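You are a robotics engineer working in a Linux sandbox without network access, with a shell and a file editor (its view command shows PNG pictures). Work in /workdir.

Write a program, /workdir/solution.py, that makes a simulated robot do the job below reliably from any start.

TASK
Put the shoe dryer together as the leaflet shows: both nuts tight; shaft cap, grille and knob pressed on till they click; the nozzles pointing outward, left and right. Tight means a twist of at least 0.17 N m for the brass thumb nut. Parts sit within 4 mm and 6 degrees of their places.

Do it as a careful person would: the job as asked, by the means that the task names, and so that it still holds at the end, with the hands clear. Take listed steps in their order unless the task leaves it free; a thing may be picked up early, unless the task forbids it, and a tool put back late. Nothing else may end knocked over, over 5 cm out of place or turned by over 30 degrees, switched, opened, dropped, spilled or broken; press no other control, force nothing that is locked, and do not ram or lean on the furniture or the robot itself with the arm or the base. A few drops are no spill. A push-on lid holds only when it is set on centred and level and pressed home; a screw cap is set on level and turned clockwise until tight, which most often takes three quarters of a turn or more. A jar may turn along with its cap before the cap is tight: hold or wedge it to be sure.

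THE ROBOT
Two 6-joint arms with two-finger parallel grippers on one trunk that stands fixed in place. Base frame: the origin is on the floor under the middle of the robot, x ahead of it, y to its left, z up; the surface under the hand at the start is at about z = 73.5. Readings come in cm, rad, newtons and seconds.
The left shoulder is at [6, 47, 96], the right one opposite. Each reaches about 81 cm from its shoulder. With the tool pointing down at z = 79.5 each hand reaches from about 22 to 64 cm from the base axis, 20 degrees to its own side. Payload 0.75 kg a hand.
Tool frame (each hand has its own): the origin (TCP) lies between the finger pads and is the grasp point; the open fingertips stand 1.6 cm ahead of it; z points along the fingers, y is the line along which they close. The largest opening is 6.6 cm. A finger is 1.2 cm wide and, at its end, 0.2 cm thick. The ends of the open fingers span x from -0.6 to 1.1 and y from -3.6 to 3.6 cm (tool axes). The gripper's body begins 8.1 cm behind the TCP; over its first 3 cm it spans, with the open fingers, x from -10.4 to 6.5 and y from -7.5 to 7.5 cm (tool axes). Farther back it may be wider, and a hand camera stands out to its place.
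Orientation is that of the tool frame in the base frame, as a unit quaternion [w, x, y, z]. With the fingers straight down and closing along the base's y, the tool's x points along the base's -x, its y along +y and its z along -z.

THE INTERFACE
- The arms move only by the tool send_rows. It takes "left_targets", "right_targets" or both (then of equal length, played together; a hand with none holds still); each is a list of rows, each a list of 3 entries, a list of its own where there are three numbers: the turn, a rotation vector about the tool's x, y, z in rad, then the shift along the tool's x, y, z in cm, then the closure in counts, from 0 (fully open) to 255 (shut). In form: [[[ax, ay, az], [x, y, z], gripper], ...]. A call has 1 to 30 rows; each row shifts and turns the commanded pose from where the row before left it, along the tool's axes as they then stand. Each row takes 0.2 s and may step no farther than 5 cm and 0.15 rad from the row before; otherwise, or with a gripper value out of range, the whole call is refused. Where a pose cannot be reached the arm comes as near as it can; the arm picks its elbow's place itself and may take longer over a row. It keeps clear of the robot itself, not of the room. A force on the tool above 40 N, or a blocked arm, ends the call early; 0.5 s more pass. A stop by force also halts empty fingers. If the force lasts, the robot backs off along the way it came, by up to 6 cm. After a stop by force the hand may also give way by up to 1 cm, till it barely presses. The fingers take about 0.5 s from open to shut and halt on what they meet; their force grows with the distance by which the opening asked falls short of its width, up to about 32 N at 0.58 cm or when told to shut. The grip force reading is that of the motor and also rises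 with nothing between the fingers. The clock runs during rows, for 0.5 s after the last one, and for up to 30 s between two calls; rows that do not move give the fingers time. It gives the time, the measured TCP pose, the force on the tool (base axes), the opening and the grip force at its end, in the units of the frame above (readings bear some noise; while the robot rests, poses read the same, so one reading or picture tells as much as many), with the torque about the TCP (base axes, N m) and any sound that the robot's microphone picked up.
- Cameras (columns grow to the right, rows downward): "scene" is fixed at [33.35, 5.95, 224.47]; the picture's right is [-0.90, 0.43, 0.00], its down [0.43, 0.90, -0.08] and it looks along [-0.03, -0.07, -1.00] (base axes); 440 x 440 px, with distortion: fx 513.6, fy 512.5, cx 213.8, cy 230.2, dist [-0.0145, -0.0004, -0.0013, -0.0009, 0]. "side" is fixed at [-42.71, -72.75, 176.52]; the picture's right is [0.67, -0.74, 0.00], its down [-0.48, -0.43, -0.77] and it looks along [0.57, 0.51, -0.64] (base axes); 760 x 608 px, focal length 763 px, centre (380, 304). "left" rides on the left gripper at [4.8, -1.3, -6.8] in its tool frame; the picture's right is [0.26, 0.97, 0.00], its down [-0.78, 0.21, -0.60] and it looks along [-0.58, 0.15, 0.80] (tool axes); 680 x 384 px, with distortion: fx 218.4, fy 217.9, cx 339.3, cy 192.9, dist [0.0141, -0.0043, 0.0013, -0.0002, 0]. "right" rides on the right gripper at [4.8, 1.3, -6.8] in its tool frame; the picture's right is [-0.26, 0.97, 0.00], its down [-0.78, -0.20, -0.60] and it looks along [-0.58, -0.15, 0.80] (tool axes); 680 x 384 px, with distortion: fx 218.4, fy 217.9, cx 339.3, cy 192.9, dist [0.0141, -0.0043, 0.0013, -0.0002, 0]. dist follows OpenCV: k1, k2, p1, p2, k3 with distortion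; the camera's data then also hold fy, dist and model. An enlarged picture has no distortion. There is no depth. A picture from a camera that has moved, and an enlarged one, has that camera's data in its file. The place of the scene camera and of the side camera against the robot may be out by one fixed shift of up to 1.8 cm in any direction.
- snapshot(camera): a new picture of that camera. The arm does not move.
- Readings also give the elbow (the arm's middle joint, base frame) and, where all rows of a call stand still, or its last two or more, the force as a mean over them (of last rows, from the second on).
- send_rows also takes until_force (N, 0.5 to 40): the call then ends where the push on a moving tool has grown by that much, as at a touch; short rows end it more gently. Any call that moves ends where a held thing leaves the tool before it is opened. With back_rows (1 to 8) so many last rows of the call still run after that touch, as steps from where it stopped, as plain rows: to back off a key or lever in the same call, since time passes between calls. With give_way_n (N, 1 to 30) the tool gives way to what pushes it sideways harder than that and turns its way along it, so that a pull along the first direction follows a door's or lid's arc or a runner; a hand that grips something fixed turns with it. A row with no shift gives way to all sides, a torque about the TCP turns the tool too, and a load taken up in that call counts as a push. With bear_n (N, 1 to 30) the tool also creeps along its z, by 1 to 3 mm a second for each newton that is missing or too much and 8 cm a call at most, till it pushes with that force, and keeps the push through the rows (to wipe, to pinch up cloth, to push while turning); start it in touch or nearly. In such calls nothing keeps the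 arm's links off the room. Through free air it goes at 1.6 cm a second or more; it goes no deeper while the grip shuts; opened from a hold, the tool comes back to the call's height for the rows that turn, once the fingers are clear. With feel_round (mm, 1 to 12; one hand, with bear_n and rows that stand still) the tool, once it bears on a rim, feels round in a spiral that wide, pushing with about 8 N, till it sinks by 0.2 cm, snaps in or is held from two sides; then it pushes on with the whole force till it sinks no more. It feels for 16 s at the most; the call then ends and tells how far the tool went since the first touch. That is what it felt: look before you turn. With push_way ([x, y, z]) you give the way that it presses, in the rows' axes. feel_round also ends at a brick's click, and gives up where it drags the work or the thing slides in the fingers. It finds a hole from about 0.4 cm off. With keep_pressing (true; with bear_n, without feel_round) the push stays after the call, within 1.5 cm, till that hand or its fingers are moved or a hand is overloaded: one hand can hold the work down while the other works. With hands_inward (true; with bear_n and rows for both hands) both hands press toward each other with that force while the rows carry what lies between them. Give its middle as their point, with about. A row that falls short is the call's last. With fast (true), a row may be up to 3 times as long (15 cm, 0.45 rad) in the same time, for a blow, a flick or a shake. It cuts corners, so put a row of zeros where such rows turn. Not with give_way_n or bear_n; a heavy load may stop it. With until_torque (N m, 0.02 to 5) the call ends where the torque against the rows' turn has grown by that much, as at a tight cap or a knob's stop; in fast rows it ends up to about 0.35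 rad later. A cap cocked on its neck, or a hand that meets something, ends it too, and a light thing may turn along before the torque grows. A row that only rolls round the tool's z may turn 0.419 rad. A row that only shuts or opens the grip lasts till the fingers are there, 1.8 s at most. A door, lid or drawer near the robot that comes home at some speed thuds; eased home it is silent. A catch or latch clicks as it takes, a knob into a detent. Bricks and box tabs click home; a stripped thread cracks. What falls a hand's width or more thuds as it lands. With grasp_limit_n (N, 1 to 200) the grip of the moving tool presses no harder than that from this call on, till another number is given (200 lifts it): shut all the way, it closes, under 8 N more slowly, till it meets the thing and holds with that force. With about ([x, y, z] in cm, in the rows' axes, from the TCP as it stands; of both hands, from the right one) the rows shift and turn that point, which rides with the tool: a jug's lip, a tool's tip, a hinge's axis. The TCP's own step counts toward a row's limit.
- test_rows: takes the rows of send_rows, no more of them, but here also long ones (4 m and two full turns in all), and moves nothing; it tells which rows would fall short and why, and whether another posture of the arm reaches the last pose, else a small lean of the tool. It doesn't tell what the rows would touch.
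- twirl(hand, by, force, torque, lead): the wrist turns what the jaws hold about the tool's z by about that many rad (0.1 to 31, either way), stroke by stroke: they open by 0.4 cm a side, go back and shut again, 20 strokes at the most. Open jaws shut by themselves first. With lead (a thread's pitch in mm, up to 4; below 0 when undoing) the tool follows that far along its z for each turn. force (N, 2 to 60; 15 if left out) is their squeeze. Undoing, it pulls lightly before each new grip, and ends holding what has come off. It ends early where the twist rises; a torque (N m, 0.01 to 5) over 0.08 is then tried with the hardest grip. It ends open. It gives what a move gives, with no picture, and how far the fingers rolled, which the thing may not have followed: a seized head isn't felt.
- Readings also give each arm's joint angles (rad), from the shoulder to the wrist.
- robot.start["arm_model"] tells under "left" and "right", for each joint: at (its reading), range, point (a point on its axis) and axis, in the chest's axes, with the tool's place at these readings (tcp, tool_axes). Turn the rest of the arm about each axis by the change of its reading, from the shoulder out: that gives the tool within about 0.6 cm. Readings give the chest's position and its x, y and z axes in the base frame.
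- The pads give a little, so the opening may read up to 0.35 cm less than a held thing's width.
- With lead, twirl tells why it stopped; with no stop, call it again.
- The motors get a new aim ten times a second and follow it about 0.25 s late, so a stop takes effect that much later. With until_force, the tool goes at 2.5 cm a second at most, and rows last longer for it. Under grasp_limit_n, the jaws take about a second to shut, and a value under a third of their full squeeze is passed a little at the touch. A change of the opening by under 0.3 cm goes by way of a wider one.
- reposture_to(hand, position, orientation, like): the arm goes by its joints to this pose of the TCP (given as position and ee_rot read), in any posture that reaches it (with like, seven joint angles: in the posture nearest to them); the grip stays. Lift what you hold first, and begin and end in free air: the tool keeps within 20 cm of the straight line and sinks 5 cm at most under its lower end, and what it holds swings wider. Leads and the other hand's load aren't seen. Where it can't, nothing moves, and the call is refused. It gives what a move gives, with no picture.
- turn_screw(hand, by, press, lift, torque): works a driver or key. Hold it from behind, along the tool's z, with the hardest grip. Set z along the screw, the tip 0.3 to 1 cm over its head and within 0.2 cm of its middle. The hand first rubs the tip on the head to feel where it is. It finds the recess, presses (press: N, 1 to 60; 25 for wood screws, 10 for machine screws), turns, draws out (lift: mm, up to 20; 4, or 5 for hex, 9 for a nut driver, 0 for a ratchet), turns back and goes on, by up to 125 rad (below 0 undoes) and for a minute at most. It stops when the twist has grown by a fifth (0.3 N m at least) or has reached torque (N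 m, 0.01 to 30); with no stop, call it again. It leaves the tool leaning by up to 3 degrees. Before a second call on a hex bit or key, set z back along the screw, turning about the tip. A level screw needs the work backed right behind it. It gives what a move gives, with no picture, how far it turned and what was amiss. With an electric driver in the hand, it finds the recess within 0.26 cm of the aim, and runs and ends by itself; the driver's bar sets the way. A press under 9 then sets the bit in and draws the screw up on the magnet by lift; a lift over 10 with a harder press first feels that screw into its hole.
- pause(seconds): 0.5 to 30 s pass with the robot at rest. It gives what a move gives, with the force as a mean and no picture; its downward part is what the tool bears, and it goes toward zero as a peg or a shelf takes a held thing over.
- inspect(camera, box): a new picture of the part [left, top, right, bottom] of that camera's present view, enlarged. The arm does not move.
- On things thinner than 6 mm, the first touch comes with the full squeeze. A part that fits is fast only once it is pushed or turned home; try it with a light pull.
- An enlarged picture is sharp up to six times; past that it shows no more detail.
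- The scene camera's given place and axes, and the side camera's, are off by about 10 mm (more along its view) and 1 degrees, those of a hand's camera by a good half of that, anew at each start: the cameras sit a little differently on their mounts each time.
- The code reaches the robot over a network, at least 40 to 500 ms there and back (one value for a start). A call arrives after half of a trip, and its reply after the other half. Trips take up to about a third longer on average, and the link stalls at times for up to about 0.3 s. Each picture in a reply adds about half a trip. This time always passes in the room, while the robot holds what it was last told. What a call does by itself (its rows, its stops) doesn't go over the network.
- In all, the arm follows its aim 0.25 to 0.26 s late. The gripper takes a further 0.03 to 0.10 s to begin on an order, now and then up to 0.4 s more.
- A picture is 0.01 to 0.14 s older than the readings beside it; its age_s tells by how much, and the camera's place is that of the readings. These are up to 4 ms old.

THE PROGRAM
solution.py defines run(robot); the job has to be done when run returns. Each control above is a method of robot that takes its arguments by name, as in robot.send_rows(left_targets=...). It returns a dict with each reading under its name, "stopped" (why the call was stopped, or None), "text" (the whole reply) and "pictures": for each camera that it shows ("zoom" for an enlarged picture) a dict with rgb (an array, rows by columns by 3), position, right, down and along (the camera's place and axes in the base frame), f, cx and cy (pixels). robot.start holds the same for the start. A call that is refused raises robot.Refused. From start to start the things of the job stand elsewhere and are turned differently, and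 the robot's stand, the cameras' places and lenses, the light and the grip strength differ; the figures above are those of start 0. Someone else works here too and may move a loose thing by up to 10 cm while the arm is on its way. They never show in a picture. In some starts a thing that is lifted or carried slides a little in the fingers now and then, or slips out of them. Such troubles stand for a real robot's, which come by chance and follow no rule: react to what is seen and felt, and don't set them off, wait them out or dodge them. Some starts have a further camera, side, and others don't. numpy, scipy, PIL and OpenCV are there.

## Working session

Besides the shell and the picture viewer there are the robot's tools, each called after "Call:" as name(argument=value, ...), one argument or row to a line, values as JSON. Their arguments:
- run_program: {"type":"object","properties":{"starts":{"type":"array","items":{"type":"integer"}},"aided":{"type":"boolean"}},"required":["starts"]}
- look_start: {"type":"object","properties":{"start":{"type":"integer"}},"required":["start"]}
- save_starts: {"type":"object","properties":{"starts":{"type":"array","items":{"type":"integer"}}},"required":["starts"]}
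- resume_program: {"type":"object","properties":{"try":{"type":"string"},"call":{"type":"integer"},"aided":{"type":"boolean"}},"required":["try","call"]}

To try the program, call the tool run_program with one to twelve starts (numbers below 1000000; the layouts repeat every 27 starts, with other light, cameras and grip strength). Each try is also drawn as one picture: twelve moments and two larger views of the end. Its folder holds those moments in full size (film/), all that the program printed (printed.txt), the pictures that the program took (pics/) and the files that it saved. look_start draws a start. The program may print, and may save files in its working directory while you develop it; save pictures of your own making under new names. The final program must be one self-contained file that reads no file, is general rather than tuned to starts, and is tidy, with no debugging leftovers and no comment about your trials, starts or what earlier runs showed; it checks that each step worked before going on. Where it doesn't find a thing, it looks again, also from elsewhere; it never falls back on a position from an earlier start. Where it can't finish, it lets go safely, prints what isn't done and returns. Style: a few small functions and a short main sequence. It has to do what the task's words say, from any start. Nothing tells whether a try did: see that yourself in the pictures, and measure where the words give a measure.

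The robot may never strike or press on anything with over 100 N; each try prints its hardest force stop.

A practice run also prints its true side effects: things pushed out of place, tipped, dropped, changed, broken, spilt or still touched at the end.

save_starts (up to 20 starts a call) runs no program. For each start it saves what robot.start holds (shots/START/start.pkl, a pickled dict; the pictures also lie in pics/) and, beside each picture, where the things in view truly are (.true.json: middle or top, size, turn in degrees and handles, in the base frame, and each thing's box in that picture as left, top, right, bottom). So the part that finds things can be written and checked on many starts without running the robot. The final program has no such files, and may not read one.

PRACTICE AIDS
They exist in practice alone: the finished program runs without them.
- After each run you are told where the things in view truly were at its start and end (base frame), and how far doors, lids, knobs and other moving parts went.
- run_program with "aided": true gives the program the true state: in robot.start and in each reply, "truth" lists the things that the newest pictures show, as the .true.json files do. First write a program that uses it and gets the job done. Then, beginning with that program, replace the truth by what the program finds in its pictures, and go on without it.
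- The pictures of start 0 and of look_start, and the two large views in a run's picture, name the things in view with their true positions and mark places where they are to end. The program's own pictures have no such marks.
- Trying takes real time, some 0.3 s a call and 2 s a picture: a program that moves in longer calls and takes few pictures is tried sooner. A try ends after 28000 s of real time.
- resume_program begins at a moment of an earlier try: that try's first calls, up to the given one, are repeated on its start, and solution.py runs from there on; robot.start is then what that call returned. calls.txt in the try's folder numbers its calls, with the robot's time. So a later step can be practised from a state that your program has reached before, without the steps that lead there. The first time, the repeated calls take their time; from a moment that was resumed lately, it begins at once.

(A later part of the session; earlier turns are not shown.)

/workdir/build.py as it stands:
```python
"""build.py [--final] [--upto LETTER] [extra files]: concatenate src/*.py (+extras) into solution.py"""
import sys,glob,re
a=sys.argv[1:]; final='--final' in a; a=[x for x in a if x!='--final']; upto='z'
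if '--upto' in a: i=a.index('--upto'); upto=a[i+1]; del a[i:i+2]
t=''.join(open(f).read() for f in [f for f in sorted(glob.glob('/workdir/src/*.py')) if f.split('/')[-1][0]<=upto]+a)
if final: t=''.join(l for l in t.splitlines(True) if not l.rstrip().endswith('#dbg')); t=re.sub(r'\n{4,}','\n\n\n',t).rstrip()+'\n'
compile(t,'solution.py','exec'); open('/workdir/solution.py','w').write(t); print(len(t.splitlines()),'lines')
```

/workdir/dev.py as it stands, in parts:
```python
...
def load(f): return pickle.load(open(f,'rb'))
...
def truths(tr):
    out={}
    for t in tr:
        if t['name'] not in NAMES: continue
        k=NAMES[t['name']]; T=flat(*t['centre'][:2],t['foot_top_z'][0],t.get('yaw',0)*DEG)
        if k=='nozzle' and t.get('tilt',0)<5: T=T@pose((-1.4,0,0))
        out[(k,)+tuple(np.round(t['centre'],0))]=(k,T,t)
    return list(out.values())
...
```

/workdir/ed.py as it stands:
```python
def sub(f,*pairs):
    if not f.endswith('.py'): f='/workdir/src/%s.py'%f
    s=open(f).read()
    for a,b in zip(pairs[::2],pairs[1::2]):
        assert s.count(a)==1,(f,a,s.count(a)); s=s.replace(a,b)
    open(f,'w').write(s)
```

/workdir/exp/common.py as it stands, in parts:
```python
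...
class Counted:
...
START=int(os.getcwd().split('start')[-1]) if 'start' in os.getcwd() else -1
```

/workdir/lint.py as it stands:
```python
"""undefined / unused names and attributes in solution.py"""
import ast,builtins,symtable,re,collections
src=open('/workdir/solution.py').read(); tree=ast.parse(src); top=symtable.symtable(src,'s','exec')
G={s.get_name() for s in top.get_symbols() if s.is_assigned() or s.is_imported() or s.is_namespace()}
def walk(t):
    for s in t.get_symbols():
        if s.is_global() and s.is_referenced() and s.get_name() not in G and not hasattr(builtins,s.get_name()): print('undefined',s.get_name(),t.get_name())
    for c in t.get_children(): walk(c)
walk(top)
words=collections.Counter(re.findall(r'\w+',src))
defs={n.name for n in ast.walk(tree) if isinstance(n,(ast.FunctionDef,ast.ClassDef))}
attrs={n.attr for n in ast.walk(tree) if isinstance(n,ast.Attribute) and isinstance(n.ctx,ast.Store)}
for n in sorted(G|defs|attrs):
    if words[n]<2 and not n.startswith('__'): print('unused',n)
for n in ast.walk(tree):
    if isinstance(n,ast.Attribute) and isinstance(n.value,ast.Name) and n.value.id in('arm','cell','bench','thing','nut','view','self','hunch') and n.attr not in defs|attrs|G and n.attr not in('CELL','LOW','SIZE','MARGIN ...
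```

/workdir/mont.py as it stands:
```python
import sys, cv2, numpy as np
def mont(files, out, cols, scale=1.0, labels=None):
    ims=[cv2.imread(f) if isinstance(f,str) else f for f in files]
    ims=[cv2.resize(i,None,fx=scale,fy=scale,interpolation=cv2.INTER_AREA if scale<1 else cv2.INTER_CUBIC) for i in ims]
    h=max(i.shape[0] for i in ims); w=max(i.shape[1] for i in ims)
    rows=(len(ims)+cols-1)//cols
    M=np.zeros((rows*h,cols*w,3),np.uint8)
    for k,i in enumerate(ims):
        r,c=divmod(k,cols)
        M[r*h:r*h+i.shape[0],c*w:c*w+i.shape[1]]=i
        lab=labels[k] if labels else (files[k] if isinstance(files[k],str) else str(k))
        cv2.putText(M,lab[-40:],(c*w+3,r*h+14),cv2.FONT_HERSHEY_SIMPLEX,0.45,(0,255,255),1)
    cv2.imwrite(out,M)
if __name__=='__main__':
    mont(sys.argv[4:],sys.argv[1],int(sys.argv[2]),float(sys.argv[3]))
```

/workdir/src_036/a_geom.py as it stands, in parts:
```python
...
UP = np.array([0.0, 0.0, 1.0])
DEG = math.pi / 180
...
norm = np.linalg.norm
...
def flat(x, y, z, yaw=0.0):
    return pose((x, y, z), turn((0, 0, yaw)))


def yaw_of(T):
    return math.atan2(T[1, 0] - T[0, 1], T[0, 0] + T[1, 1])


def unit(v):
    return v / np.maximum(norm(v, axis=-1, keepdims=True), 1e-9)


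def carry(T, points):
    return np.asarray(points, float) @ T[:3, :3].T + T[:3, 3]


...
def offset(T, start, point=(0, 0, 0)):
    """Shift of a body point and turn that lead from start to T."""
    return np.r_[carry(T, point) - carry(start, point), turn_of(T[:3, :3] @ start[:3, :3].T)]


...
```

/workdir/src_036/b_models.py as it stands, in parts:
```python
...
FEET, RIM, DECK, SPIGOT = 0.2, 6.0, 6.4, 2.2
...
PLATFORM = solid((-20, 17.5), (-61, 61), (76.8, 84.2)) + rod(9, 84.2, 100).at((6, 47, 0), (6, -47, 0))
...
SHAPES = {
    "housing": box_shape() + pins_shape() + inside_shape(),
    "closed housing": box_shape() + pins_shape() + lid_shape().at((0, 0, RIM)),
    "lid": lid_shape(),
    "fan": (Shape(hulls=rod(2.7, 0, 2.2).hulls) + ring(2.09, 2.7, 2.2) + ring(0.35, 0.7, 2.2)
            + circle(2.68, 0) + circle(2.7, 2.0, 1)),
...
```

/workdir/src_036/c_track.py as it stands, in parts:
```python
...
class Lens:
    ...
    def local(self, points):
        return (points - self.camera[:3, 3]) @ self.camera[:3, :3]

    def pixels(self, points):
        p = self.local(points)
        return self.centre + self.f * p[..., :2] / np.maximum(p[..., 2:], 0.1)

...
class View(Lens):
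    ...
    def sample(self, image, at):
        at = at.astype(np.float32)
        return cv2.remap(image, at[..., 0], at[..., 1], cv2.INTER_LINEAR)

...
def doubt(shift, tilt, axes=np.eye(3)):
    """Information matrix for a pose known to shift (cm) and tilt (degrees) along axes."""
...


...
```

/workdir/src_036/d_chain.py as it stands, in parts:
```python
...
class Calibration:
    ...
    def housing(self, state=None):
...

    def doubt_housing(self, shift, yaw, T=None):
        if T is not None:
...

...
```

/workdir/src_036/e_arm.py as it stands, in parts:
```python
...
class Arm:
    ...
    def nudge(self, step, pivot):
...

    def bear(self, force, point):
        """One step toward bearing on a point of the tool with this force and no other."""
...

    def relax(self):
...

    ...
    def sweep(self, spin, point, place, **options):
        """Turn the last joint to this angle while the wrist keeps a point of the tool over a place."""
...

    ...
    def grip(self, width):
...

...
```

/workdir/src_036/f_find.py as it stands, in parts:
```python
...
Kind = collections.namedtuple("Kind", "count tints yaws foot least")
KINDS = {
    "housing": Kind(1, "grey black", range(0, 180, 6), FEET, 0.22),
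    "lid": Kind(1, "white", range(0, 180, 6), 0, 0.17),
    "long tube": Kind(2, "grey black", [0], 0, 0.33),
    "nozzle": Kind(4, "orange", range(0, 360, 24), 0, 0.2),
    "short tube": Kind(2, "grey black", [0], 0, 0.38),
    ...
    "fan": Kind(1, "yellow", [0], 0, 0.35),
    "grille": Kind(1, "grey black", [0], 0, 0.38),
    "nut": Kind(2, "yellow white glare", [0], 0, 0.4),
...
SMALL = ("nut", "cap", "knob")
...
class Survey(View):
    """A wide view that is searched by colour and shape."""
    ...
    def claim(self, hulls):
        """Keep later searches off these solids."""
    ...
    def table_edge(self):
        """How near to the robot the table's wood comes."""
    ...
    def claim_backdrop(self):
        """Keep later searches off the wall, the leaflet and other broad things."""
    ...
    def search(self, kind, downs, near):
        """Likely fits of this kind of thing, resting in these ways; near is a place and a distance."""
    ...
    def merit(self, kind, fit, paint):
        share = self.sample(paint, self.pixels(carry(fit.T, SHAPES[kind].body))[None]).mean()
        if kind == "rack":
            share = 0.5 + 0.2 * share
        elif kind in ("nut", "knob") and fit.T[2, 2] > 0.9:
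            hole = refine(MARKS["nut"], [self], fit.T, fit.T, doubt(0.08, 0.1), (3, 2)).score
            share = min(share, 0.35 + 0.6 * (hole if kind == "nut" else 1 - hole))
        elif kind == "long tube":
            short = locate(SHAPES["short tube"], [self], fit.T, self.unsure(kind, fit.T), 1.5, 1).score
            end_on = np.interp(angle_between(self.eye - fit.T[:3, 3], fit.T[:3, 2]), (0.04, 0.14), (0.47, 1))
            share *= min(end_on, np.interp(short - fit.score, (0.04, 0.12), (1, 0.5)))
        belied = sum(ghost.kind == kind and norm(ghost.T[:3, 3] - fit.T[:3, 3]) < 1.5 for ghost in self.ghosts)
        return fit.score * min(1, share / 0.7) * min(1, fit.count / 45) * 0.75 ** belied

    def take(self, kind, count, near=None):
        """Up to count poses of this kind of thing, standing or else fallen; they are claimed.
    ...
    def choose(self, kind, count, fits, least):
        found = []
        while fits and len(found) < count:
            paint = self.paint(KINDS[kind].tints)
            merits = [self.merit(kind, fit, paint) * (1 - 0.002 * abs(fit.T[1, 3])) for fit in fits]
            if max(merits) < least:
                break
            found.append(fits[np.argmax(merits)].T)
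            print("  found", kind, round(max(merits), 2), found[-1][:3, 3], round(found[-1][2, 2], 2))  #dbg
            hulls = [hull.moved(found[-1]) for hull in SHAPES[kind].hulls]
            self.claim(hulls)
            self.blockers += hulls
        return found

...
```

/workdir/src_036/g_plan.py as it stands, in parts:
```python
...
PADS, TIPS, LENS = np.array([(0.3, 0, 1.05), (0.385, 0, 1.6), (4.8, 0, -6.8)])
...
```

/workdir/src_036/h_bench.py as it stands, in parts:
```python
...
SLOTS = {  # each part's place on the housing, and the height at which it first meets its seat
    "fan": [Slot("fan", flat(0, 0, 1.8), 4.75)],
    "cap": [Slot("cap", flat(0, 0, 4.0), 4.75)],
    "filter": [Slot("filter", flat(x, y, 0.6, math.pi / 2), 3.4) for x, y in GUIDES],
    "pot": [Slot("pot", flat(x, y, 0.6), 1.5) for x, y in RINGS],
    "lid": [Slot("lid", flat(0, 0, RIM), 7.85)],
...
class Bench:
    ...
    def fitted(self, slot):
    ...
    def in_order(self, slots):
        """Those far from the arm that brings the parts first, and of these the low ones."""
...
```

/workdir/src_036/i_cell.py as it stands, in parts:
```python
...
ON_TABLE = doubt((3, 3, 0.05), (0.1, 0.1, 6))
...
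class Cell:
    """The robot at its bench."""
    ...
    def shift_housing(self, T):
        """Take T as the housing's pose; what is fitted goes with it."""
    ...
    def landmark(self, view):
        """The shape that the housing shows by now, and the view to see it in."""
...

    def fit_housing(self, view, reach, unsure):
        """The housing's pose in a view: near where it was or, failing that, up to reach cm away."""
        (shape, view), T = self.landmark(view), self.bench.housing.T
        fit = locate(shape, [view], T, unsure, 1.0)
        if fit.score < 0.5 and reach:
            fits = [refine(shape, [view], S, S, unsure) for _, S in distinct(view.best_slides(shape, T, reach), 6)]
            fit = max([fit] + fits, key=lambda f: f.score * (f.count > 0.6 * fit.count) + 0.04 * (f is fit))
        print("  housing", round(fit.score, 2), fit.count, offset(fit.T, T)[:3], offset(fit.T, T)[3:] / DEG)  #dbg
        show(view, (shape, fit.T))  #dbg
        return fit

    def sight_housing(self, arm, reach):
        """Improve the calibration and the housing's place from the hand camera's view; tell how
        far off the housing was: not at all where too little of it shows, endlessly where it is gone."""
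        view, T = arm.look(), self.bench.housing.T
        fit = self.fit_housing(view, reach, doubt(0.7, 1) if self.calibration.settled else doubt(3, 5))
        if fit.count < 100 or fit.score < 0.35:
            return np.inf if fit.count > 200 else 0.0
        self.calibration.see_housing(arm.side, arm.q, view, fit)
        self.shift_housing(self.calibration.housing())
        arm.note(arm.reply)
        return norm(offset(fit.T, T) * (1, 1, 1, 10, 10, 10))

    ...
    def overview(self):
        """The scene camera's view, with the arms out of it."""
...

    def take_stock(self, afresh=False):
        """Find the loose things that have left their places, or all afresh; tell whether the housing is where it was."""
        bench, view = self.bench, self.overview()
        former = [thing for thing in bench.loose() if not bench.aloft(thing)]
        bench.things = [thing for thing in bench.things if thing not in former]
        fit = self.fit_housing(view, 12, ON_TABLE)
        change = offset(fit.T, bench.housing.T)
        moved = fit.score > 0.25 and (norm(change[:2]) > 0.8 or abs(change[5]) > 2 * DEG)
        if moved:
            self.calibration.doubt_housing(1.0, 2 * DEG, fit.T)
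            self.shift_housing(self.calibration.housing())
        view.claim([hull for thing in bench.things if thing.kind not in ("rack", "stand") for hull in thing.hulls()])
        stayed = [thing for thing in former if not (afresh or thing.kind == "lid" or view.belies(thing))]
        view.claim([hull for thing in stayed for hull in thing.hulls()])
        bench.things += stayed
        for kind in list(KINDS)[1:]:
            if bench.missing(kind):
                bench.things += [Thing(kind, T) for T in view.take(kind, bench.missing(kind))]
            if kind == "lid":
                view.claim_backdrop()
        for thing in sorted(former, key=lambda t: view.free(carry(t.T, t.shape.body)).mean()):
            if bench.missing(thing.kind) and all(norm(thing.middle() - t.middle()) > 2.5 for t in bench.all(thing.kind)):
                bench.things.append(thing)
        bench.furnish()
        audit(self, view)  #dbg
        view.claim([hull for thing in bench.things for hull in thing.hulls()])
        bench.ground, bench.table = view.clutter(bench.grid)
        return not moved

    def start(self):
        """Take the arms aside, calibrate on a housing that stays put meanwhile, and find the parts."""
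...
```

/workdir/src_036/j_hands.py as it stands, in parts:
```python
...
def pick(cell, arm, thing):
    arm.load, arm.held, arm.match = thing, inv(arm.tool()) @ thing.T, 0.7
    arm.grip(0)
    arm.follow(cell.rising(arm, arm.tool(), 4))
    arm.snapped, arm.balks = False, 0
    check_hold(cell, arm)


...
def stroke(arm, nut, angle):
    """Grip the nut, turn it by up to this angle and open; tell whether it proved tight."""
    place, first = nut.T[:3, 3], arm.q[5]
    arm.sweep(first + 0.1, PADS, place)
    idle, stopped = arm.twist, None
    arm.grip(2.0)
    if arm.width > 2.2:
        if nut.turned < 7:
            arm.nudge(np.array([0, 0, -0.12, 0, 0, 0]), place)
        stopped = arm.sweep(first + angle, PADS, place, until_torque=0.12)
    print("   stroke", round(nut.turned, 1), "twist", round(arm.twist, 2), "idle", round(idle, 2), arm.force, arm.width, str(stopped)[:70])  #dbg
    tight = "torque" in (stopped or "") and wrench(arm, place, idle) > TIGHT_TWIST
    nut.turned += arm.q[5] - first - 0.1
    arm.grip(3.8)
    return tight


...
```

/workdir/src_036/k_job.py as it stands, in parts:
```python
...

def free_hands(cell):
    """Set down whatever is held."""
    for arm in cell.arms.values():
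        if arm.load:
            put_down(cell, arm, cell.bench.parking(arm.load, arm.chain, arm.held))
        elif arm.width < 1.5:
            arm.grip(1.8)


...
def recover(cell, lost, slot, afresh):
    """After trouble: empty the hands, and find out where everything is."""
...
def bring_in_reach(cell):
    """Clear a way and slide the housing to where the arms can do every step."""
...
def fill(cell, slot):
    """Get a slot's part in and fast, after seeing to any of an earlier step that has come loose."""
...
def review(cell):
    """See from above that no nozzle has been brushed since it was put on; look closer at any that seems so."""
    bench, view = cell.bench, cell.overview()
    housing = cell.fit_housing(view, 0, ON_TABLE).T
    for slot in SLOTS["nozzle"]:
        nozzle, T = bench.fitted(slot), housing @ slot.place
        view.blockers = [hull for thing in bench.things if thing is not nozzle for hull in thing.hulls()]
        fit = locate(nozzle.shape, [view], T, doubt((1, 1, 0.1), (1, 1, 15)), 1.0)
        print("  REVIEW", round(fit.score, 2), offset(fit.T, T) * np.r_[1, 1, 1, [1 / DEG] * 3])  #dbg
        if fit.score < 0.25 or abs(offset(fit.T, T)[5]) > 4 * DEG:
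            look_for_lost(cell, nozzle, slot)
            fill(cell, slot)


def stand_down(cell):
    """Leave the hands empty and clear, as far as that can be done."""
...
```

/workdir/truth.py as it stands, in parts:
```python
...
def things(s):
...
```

```bash
cd /workdir && python - <<'E'
from ed import sub
sub('f_find','''        belied = sum(ghost.kind == kind and norm(ghost.T[:3, 3] - fit.T[:3, 3]) < 1.5 for ghost in self.ghosts)
        return fit.score * min(1, share / 0.7) * min(1, fit.count / 45) * 0.75 ** belied
''','''        return fit.score * min(1, share / 0.7) * min(1, fit.count / 45) * self.trust(kind, fit.T)

    def trust(self, kind, T):
        """Less for a find that a closer look has belied, or that lies far aside, among other jobs' things.
        From afar the top of a bottle looks like a small part, so there must be bare wood round one."""
        shape, aside = SHAPES[kind], abs(T[1, 3])
        belied = sum(ghost.kind == kind and norm(ghost.T[:3, 3] - T[:3, 3]) < 1.5 for ghost in self.ghosts)
        trust, far = 0.75 ** belied * (1 - 0.002 * aside), self.local(T[:3, 3])[2]
        if far < 60 or kind not in SMALL + ("pot",):
            return trust
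        outline = cv2.convexHull(self.pixels(carry(T, shape.corners)).astype(np.float32))[None, :, 0]
        around = outline + unit(outline - self.pixels(carry(T, shape.middle))) * 0.6 * self.f / far
        joined = np.mean((self.sample(self.strange, around) > 0.11) * self.sample(self.open, around))
        return trust * (1 - 0.8 * joined) * (aside < 50 or kind == "pot")
''',
'''merits = [self.merit(kind, fit, paint) * (1 - 0.002 * abs(fit.T[1, 3])) for fit in fits]''','''merits = [self.merit(kind, fit, paint) for fit in fits]''',
'"grille": Kind(1, "grey black", [0], 0, 0.38)','"grille": Kind(1, "grey black", [0], 0, 0.43)')
sub('i_cell','''    def fit_housing(self, view, reach, unsure):
        """The housing's pose in a view: near where it was or, failing that, up to reach cm away."""
        (shape, view), T = self.landmark(view), self.bench.housing.T
''','''    def fit_housing(self, view, T, reach, unsure):
        """The housing's pose in a view: near T or, failing that, up to reach cm away."""
        shape, view = self.landmark(view)
''','fit = self.fit_housing(view, reach, doubt(0.7, 1)','fit = self.fit_housing(view, T, reach, doubt(0.7, 1)',
'''        fit = self.fit_housing(view, 12, ON_TABLE)
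        change = offset(fit.T, bench.housing.T)
        moved = fit.score > 0.25 and (norm(change[:2]) > 0.8 or abs(change[5]) > 2 * DEG)
        if moved:
            self.calibration.doubt_housing(1.0, 2 * DEG, fit.T)
            self.shift_housing(self.calibration.housing())
''','''        moved = self.follow_housing(view)
''',
'''    def take_stock(self, afresh=False):''','''    def follow_housing(self, view):
        """Find the housing again from above, by its lid if it has swung round; tell whether it has moved."""
        T = self.bench.housing.T
        fits = [self.fit_housing(view, T, 12, ON_TABLE)]
        if fits[0].score < 0.35 and self.bench.fitted(SLOTS["lid"][0]):
            high = copy.deepcopy(view)
            high.level = FEET + RIM
            fits += [self.fit_housing(view, flat(*lid[:2, 3], T[2, 3], yaw_of(lid)), 3, ON_TABLE)
                     for lid in high.take("lid", 1, (T[:3, 3], 20))]
        fit = max(fits, key=lambda fit: fit.score)
        change = offset(fit.T, T)
        moved = fit.score > 0.25 and (norm(change[:2]) > 0.8 or abs(change[5]) > 2 * DEG)
        if moved:
            self.calibration.doubt_housing(1.0, 2 * DEG, fit.T)
            self.shift_housing(self.calibration.housing())
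        return moved

    def take_stock(self, afresh=False):''')
sub('k_job','housing = cell.fit_housing(view, 0, ON_TABLE).T','housing = cell.fit_housing(view, bench.housing.T, 0, ON_TABLE).T',
'''    free_hands(cell)
    while lost:''','''    free_hands(cell)
    if any(thing.slot for thing in lost):
        cell.follow_housing(cell.overview())
    while lost:''')
sub('j_hands','''    arm.grip(0)
    aim, width, peak, firm = arm.q, arm.width, 0.0, arm.q[5]
''','''    arm.grip(0)
    arm.bear(8 * UP, PADS)
    aim, width, peak, firm = arm.q, arm.width, 0.0, arm.q[5]
''',
'''    """Grip the nut, turn it by up to this angle and open; tell whether it proved tight."""
    place, first = nut.T[:3, 3], arm.q[5]
''','''    """Grip the nut, turn it by up to this angle and open; tell whether it proved tight.
    Bearing down on it starts the thread and keeps the housing from turning along."""
    arm.relax()
    place, first = nut.T[:3, 3], arm.q[5]
''','''        if nut.turned < 7:
            arm.nudge(np.array([0, 0, -0.12, 0, 0, 0]), place)
        stopped = arm.sweep(first + angle, PADS, place, until_torque=0.12)
''','''        arm.bear(4 * UP, PADS)
        stopped = arm.sweep(first + angle, PADS, place, until_torque=0.1)
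''','''    nut.turned += arm.q[5] - first - 0.1
''','''    nut.turned += arm.q[5] - first - 0.1
    arm.relax()
''')
E
cat src/d_chain.py | sed -n 75,160p
```

```text
        q = self.joints(T)
        swing, drop = q[..., None, 0], q[..., None, 1] + self.bend
        elbow = self.upper * np.stack([np.cos(swing) * np.sin(drop), np.sin(swing) * np.sin(drop), np.cos(drop)], -1)
        return self.shoulder - 4 * UP + elbow + np.linspace(0, 1, 7)[:, None] * (self.wrist(T)[..., None, :] - elbow)

    def strain(self, T):
        """How awkward a pose is for the arm: infinite where it is out of reach."""
        q, far = self.joints(T), norm(self.wrist(T), axis=-1)
        room = np.minimum(q - JOINTS_LOW, JOINTS_HIGH - q).min(-1)
        cost = 0.6 * np.maximum(far - 57, 0) + 0.1 * np.maximum(25 - far, 0)
        cost += 6 * np.maximum(0.3 - room, 0) + 60 * np.maximum(0.05 - room, 0)
        return np.where((room > 0) & (far < REACH), cost, np.inf)


class Calibration:
    """A Kalman filter for the joints' errors, the cameras' mounts and the housing's place."""

    SLOTS = {"left": 0, "right": 15, "scene": 30}

    def __init__(self, start):
        self.chains = {side: Chain(start, side) for side in SIDES}
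        self.mounts = {name: camera_pose(picture) for name, picture in start["pictures"].items()}
        for side in SIDES:
            self.mounts[side] = inv(read_pose(start, side)) @ self.mounts[side]
        self.forget()

    def forget(self):
        arm = np.r_[0.6, 0.6, 0.9, np.array([0.7] * 3 + [1.3, 0.7, 0.7, 3.2, 2.5, 4.5, 0.4, 0.5, 0.4]) * DEG]
        fixed = [1.2] * 3 + [1.2 * DEG] * 3
        self.state, self.cover = np.zeros(39), np.diag(np.r_[arm, arm, fixed, 9, 9, 1] ** 2)
        self.cover[[6, 9, 21, 24], [9, 6, 24, 21]] = -0.7 * arm[6] * arm[9]
        self.settled = False

    def errors(self, side, q, state=None):
        """How far the joints truly lie from their readings: zero errors and sag."""
        x = (self.state if state is None else state)[self.SLOTS[side] + 6:]
        pitch = q[1] + q[2]
        sag = (0, x[6] * math.sin(q[1] + 0.2), x[7] * math.sin(pitch), 0, x[8] * math.sin(pitch + q[4]), 0)
        return x[:6] + sag

    def mount(self, name, state=None):
        x = (self.state if state is None else state)[self.SLOTS[name]:]
        return self.mounts[name] @ pose(x[:3], turn(x[3:6]))

    def camera(self, name, q=None, state=None):
        if name not in SIDES:
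            return self.mount(name, state)
        return self.chains[name].tool(q + self.errors(name, q, state)) @ self.mount(name, state)

    def housing(self, state=None):
        x, y, yaw = (self.state if state is None else state)[-3:]
        return flat(x, y, TABLE + FEET, yaw)

    def doubt_housing(self, shift, yaw, T=None):
        if T is not None:
            self.state[-3:] = *T[:2, 3], yaw_of(T)
        self.cover[-3:, -3:] += np.diag([shift ** 2, shift ** 2, yaw ** 2])

    def update(self, miss, cover, most=np.inf):
        """Take in a measurement whose miss(state) should be zero, unless it is too unlikely."""
        x = self.state.copy()
        for _ in range(2):
            here = miss(x)
            J = np.array([miss(x + d) - here for d in np.eye(len(x)) * 1e-5]).T / 1e-5
            news, spread = J @ (x - self.state) - here, J @ self.cover @ J.T + cover
            surprise = math.sqrt(news @ np.linalg.solve(spread, news))
            gain = self.cover @ J.T @ inv(spread + cover * max(0, surprise - 3.5) ** 2)
            x = self.state + gain @ news
        if surprise < most:
            self.state, self.cover = x, self.cover - gain @ J @ self.cover
        return surprise < most

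    def see_housing(self, name, q, view, fit):
        """Take in a sighting of the housing; once all is settled, one that does not fit means that it has slid."""
        def miss(x):
            return offset(self.camera(name, q, x) @ inv(view.camera) @ fit.T, self.housing(x), fit.middle)

        cover = 4 * fit.cover + inv(doubt(0.04, 0.12))
        if not self.update(miss, cover, 4 if self.settled else np.inf):
            self.doubt_housing(1.0, 3 * DEG)
            self.update(miss, cover)

    def see_fingers(self, side, view, fit):
        seen = inv(view.camera) @ fit.T
        self.update(lambda x: offset(self.mount(side, x) @ seen, np.eye(4), fit.middle),
                    4 * fit.cover + inv(doubt(0.02, 0.15)))
```

```bash
cd /workdir && grep -rhoE "the torque grew by the amount asked[^|]{0,200}" runs/02[0-2]*/log.txt runs/02[0-2]*/printed.txt | sort | uniq -c | sort -rn | head -3; grep -rhoE "the held thing left the tool[^|]{0,200}" runs/0*/log.txt | sort | uniq -c | sort -rn | head -3; cat > exp/nuts.py <<'E'
import time
T0=time.time()
@logged
def run(robot):
    cell=Cell(Counted(robot)); cell.start()
    try:
        bring_in_reach(cell)
        for k in ('fan','cap','filter','pot'): del SLOTS[k]
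        for k in ('lid','nut'):
            for slot in cell.bench.in_order(SLOTS[k]): fill(cell,slot)
        if START%4==0:
            T=cell.bench.housing.T; print('FAKE TURN',T[:3,3],yaw_of(T)/DEG)
            cell.calibration.doubt_housing(0,0,T@flat(3,2,0,(70+START%7*30)*DEG)); cell.shift_housing(cell.calibration.housing())
            nut=cell.bench.fitted(SLOTS['nut'][0]); recover(cell,[nut],nut.slot,False)
            T=cell.bench.housing.T; print('FAKE BACK',T[:3,3],yaw_of(T)/DEG,bool(nut.slot))
        elif START%4==1:
            cell.bench.things=[t for t in cell.bench.things if t.kind!='knob']; print('SEARCHED',cell.search('knob').T[:3,3])
    finally: stand_down(cell)
E
python build.py exp/common.py exp/nuts.py && python lint.py; cat > t71.py <<'E'
from dev import *
import io,contextlib
cv2.setNumThreads(1)
for f in sorted(glob.glob('runs/*/over0.pkl'))[int(sys.argv[1])::2]:
    d=load(f); tr=truths(d['truth']); s=int(f.split('start')[1].split('/')[0])
    if not tr: continue
    v=Survey(d['pic'],d['camera'],PLATFORM.hulls); v.edge=v.table_edge()
    v.claim([h.moved(T) for k,T,t in tr if k in('housing','lid') for h in SHAPES['closed housing' if k=='housing' else k].hulls]); v.claim_backdrop()
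    H=[h.moved(T) for k,T,t in tr if k in('long tube','short tube','nozzle','filter') for h in SHAPES[k].hulls]; v.claim(H); v.blockers+=H
    out=[]
    for kind in 'pot','fan','grille','nut','knob','cap':
        with contextlib.redirect_stdout(io.StringIO()): Ts=v.take(kind,KINDS[kind].count)
        out.append(kind[:2]+':'+' '.join('%d,%d'%(T[0,3],T[1,3]) for T in sorted(Ts,key=lambda T:T[1,3])))
    print('L%02d'%(s%27),s,' '.join(out))
E
(OMP_NUM_THREADS=1 python t71.py 0 > v/a0.txt & OMP_NUM_THREADS=1 python t71.py 1 > v/a1.txt; wait); sort -u -k1,2 v/a0.txt v/a1.txt | sed 's/fa:[^ ]* //'
```

```text
     10 the held thing left the tool; the comma
      4 the held thing left the tool; the comm
      4 the held thing left the tool; 
2681 lines
unused brief
unused restore
L00 189 po:25,21 34,23 gr:51,-34 nu:54,8 25,10 kn:28,-13 ca:30,18
L00 27 po:26,21 gr:51,-35 nu:54,8 kn: ca:
L00 81 po:26,21 34,23 gr:50,-35 nu:54,8 25,10 kn:28,-13 ca:31,18
L01 163 po:35,0 35,12 gr:39,-50 nu:33,-34 32,5 kn:58,-32 ca:29,-3
L01 217 po:35,0 35,13 gr:39,-50 nu:33,-34 32,6 kn:58,-31 ca:29,-2
L01 28 po:35,0 35,12 gr:39,-51 nu:33,-34 32,6 kn:58,-32 ca:29,-2
L01 55 po:35,0 35,12 gr:39,-50 nu:33,-34 32,6 kn:58,-32 ca:29,-2
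L02 191 po:29,0 23,18 gr:27,-9 nu:25,12 40,31 kn:23,0 ca:32,24
L02 29 po:29,0 23,18 gr:27,-9 nu:25,12 40,31 kn:23,0 ca:33,24
L02 83 po:29,0 23,18 gr:27,-9 nu:25,12 40,31 kn:23,0 ca:33,24
L03 165 po:38,22 30,26 gr:30,-21 nu:32,-14 35,2 kn:44,-42 ca:36,-3
L03 219 po:36,21 29,25 gr:29,-22 nu:31,-15 34,1 kn:43,-42 ca:35,-4
L03 57 po:37,22 29,26 gr:30,-21 nu:32,-14 35,2 kn:44,-42 ca:35,-3
L03 84 po:37,22 29,25 gr:30,-22 nu:32,-14 35,2 kn:44,-42 ca:35,-4
L04 166 po:25,3 29,19 gr:51,-53 nu:28,-40 26,-23 kn: ca:34,11
L04 31 po: gr: nu: kn: ca:
L05 194 po:38,17 34,43 gr:41,-25 nu:30,-4 kn:33,-10 ca:58,5
L05 86 po:38,17 34,43 gr:40,-24 nu:29,-31 30,-4 kn:33,-10 ca:58,5
L06 195 po:28,2 34,22 gr:35,-26 nu:25,-26 56,6 kn:26,-33 ca:57,17
L06 87 po:28,2 34,21 gr:36,-26 nu:26,-26 57,6 kn:26,-33 ca:57,17
L07 196 po:27,26 34,31 gr:50,-45 nu:55,-29 58,7 kn:32,-33 ca:49,-20
L07 34 po:27,26 33,31 gr:51,-45 nu:55,-29 58,7 kn:33,-33 ca:49,-20
L07 61 po:27,26 34,32 gr:50,-45 nu:55,-29 57,6 kn:32,-33 ca:49,-20
L07 88 po:27,27 34,32 gr:50,-45 nu:55,-29 57,7 kn:32,-33 ca:49,-20
L08 170 po:57,6 34,16 gr:39,-44 nu:30,-42 40,-27 kn:39,-32 ca:40,13
L08 35 po:57,6 34,16 gr:38,-44 nu:29,-42 39,-27 kn:38,-32 ca:39,13
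L09 171 po:23,-11 31,26 gr:61,-20 nu:23,-30 34,-7 kn:34,-15 ca:26,21
L09 225 po:24,-11 31,26 gr:61,-20 nu:24,-30 34,-7 kn:35,-15 ca:26,21
L09 36 po:23,-11 30,25 gr:61,-20 nu:24,-30 34,-7 kn:35,-15 ca:25,21
L10 91 po:34,-6 29,5 gr:37,-29 nu:34,-19 33,27 kn:61,-7 ca:30,-14
L11 173 po:32,14 32,24 gr:30,-18 nu:37,-21 29,-5 kn:65,-27 ca:63,-4
L11 38 po:32,14 32,24 gr:30,-17 nu:37,-21 29,-5 kn:65,-27 ca:63,-4
L11 65 po:32,14 32,24 gr:30,-17 nu:37,-21 29,-5 kn:65,-27 ca:63,-4
L12 93 po:33,22 38,31 gr:31,13 nu:33,-9 62,-9 kn:36,-49 ca:28,-2
L13 229 po:27,29 25,55 gr:67,-15 nu:27,2 32,9 kn:65,-25 ca:54,-10
L13 40 po:26,29 25,55 gr:67,-15 nu:27,2 32,9 kn:65,-25 ca:55,-9
L13 67 po:27,29 25,55 gr:67,-15 nu:27,2 32,9 kn:64,-25 ca:54,-9
L13 94 po:27,29 25,55 gr:67,-15 nu:27,2 32,9 kn:65,-25 ca:55,-9
L14 230 po:61,-10 32,8 gr:32,-24 nu:63,-18 32,-17 kn:65,-35 ca:33,24
L14 41 po:60,-10 31,8 gr:31,-24 nu:62,-18 32,-17 kn:65,-35 ca:32,24
L14 95 po:61,-10 32,7 gr:32,-24 nu:62,-18 32,-17 kn:65,-35 ca:32,23
L15 96 po:31,-6 26,10 gr: nu:60,-20 29,26 kn:36,-42 ca:25,0
L16 232 po:36,-3 43,57 gr:41,-37 nu:35,5 31,14 kn:31,-17 ca:44,24
L16 43 po:36,-3 43,56 gr:41,-37 nu:35,5 31,14 kn:31,-17 ca:44,24
L16 97 po:36,-3 43,57 gr:42,-37 nu:35,5 31,14 kn:31,-17 ca:44,24
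L17 98 po:23,11 28,33 gr:31,12 nu:55,-6 56,3 kn:30,-26 ca:32,21
L18 99 po:34,-11 35,3 gr:57,-31 nu:28,-14 39,11 kn: ca:32,-2
L19 181 po:54,6 22,50 gr:24,-14 nu:56,-3 51,15 kn:24,0 ca:20,-5
L19 208 po:54,6 22,50 gr:24,-14 nu:56,-3 51,15 kn:24,0 ca:20,-5
L19 235 po:54,6 22,50 gr:24,-14 nu:56,-3 51,15 kn:24,0 ca:20,-5
L19 46 po:54,6 21,49 gr:24,-14 nu:56,-3 51,15 kn:24,0 ca:20,-6
L20 182 po:29,19 gr:34,-35 nu:31,-27 56,0 kn:59,-34 ca:30,-8
L20 47 po:58,8 30,19 gr:34,-35 nu:31,-27 56,0 kn:59,-34 ca:30,-8
L20 74 po:59,8 30,20 gr:34,-35 nu:31,-26 56,0 kn:58,-34 ca:30,-8
L21 156 po:38,17 30,27 gr:37,-29 nu:38,-20 38,-12 kn:62,-25 ca:34,-11
L22 103 po:35,7 31,14 gr:25,-28 nu:26,-46 22,14 kn:62,-32 ca:25,8
L22 49 po:35,7 31,14 gr:24,-28 nu:25,-46 22,14 kn:62,-33 ca:25,8
L23 158 po:31,-3 36,47 gr:64,-18 nu:58,4 61,11 kn:55,-5 ca:24,-5
L24 159 po:35,-5 43,35 gr:36,-51 nu:31,-27 37,-12 kn:39,-37 ca:43,13
L24 186 po:35,-5 43,35 gr:36,-51 nu:31,-27 37,-13 kn:39,-37 ca:43,13
L24 78 po:35,-5 43,35 gr:36,-51 nu:31,-27 37,-12 kn:39,-37 ca:43,13
L25 106 po:38,-20 46,16 gr:34,-39 nu:44,-14 39,-11 kn:42,-46 ca:39,-6
L25 241 po:38,-21 46,16 gr:34,-39 nu:43,-14 39,-11 kn:42,-46 ca:39,-6
L25 52 po:38,-20 46,16 gr:34,-39 nu:44,-14 39,-11 kn:42,-46 ca:39,-6
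L26 188 po:58,11 30,27 gr:31,-43 nu:34,-35 30,-28 kn:68,-27 ca:39,11
L26 242 po:58,11 30,27 gr:31,-44 nu:34,-36 30,-29 kn:68,-27 ca:39,11
L26 53 po:58,10 30,27 gr:31,-44 nu:34,-36 30,-29 kn:68,-27 ca:38,10
```

```bash
cd /workdir && python - <<'E'
from ed import sub
sub('j_hands','arm.force, arm.width, str(stopped)[:70])  #dbg','arm.force, arm.width, arm.lag / DEG, str(stopped)[:150])  #dbg')
E
python build.py exp/common.py exp/nuts.py && python lint.py
```

```text
2681 lines
unused brief
unused restore
```

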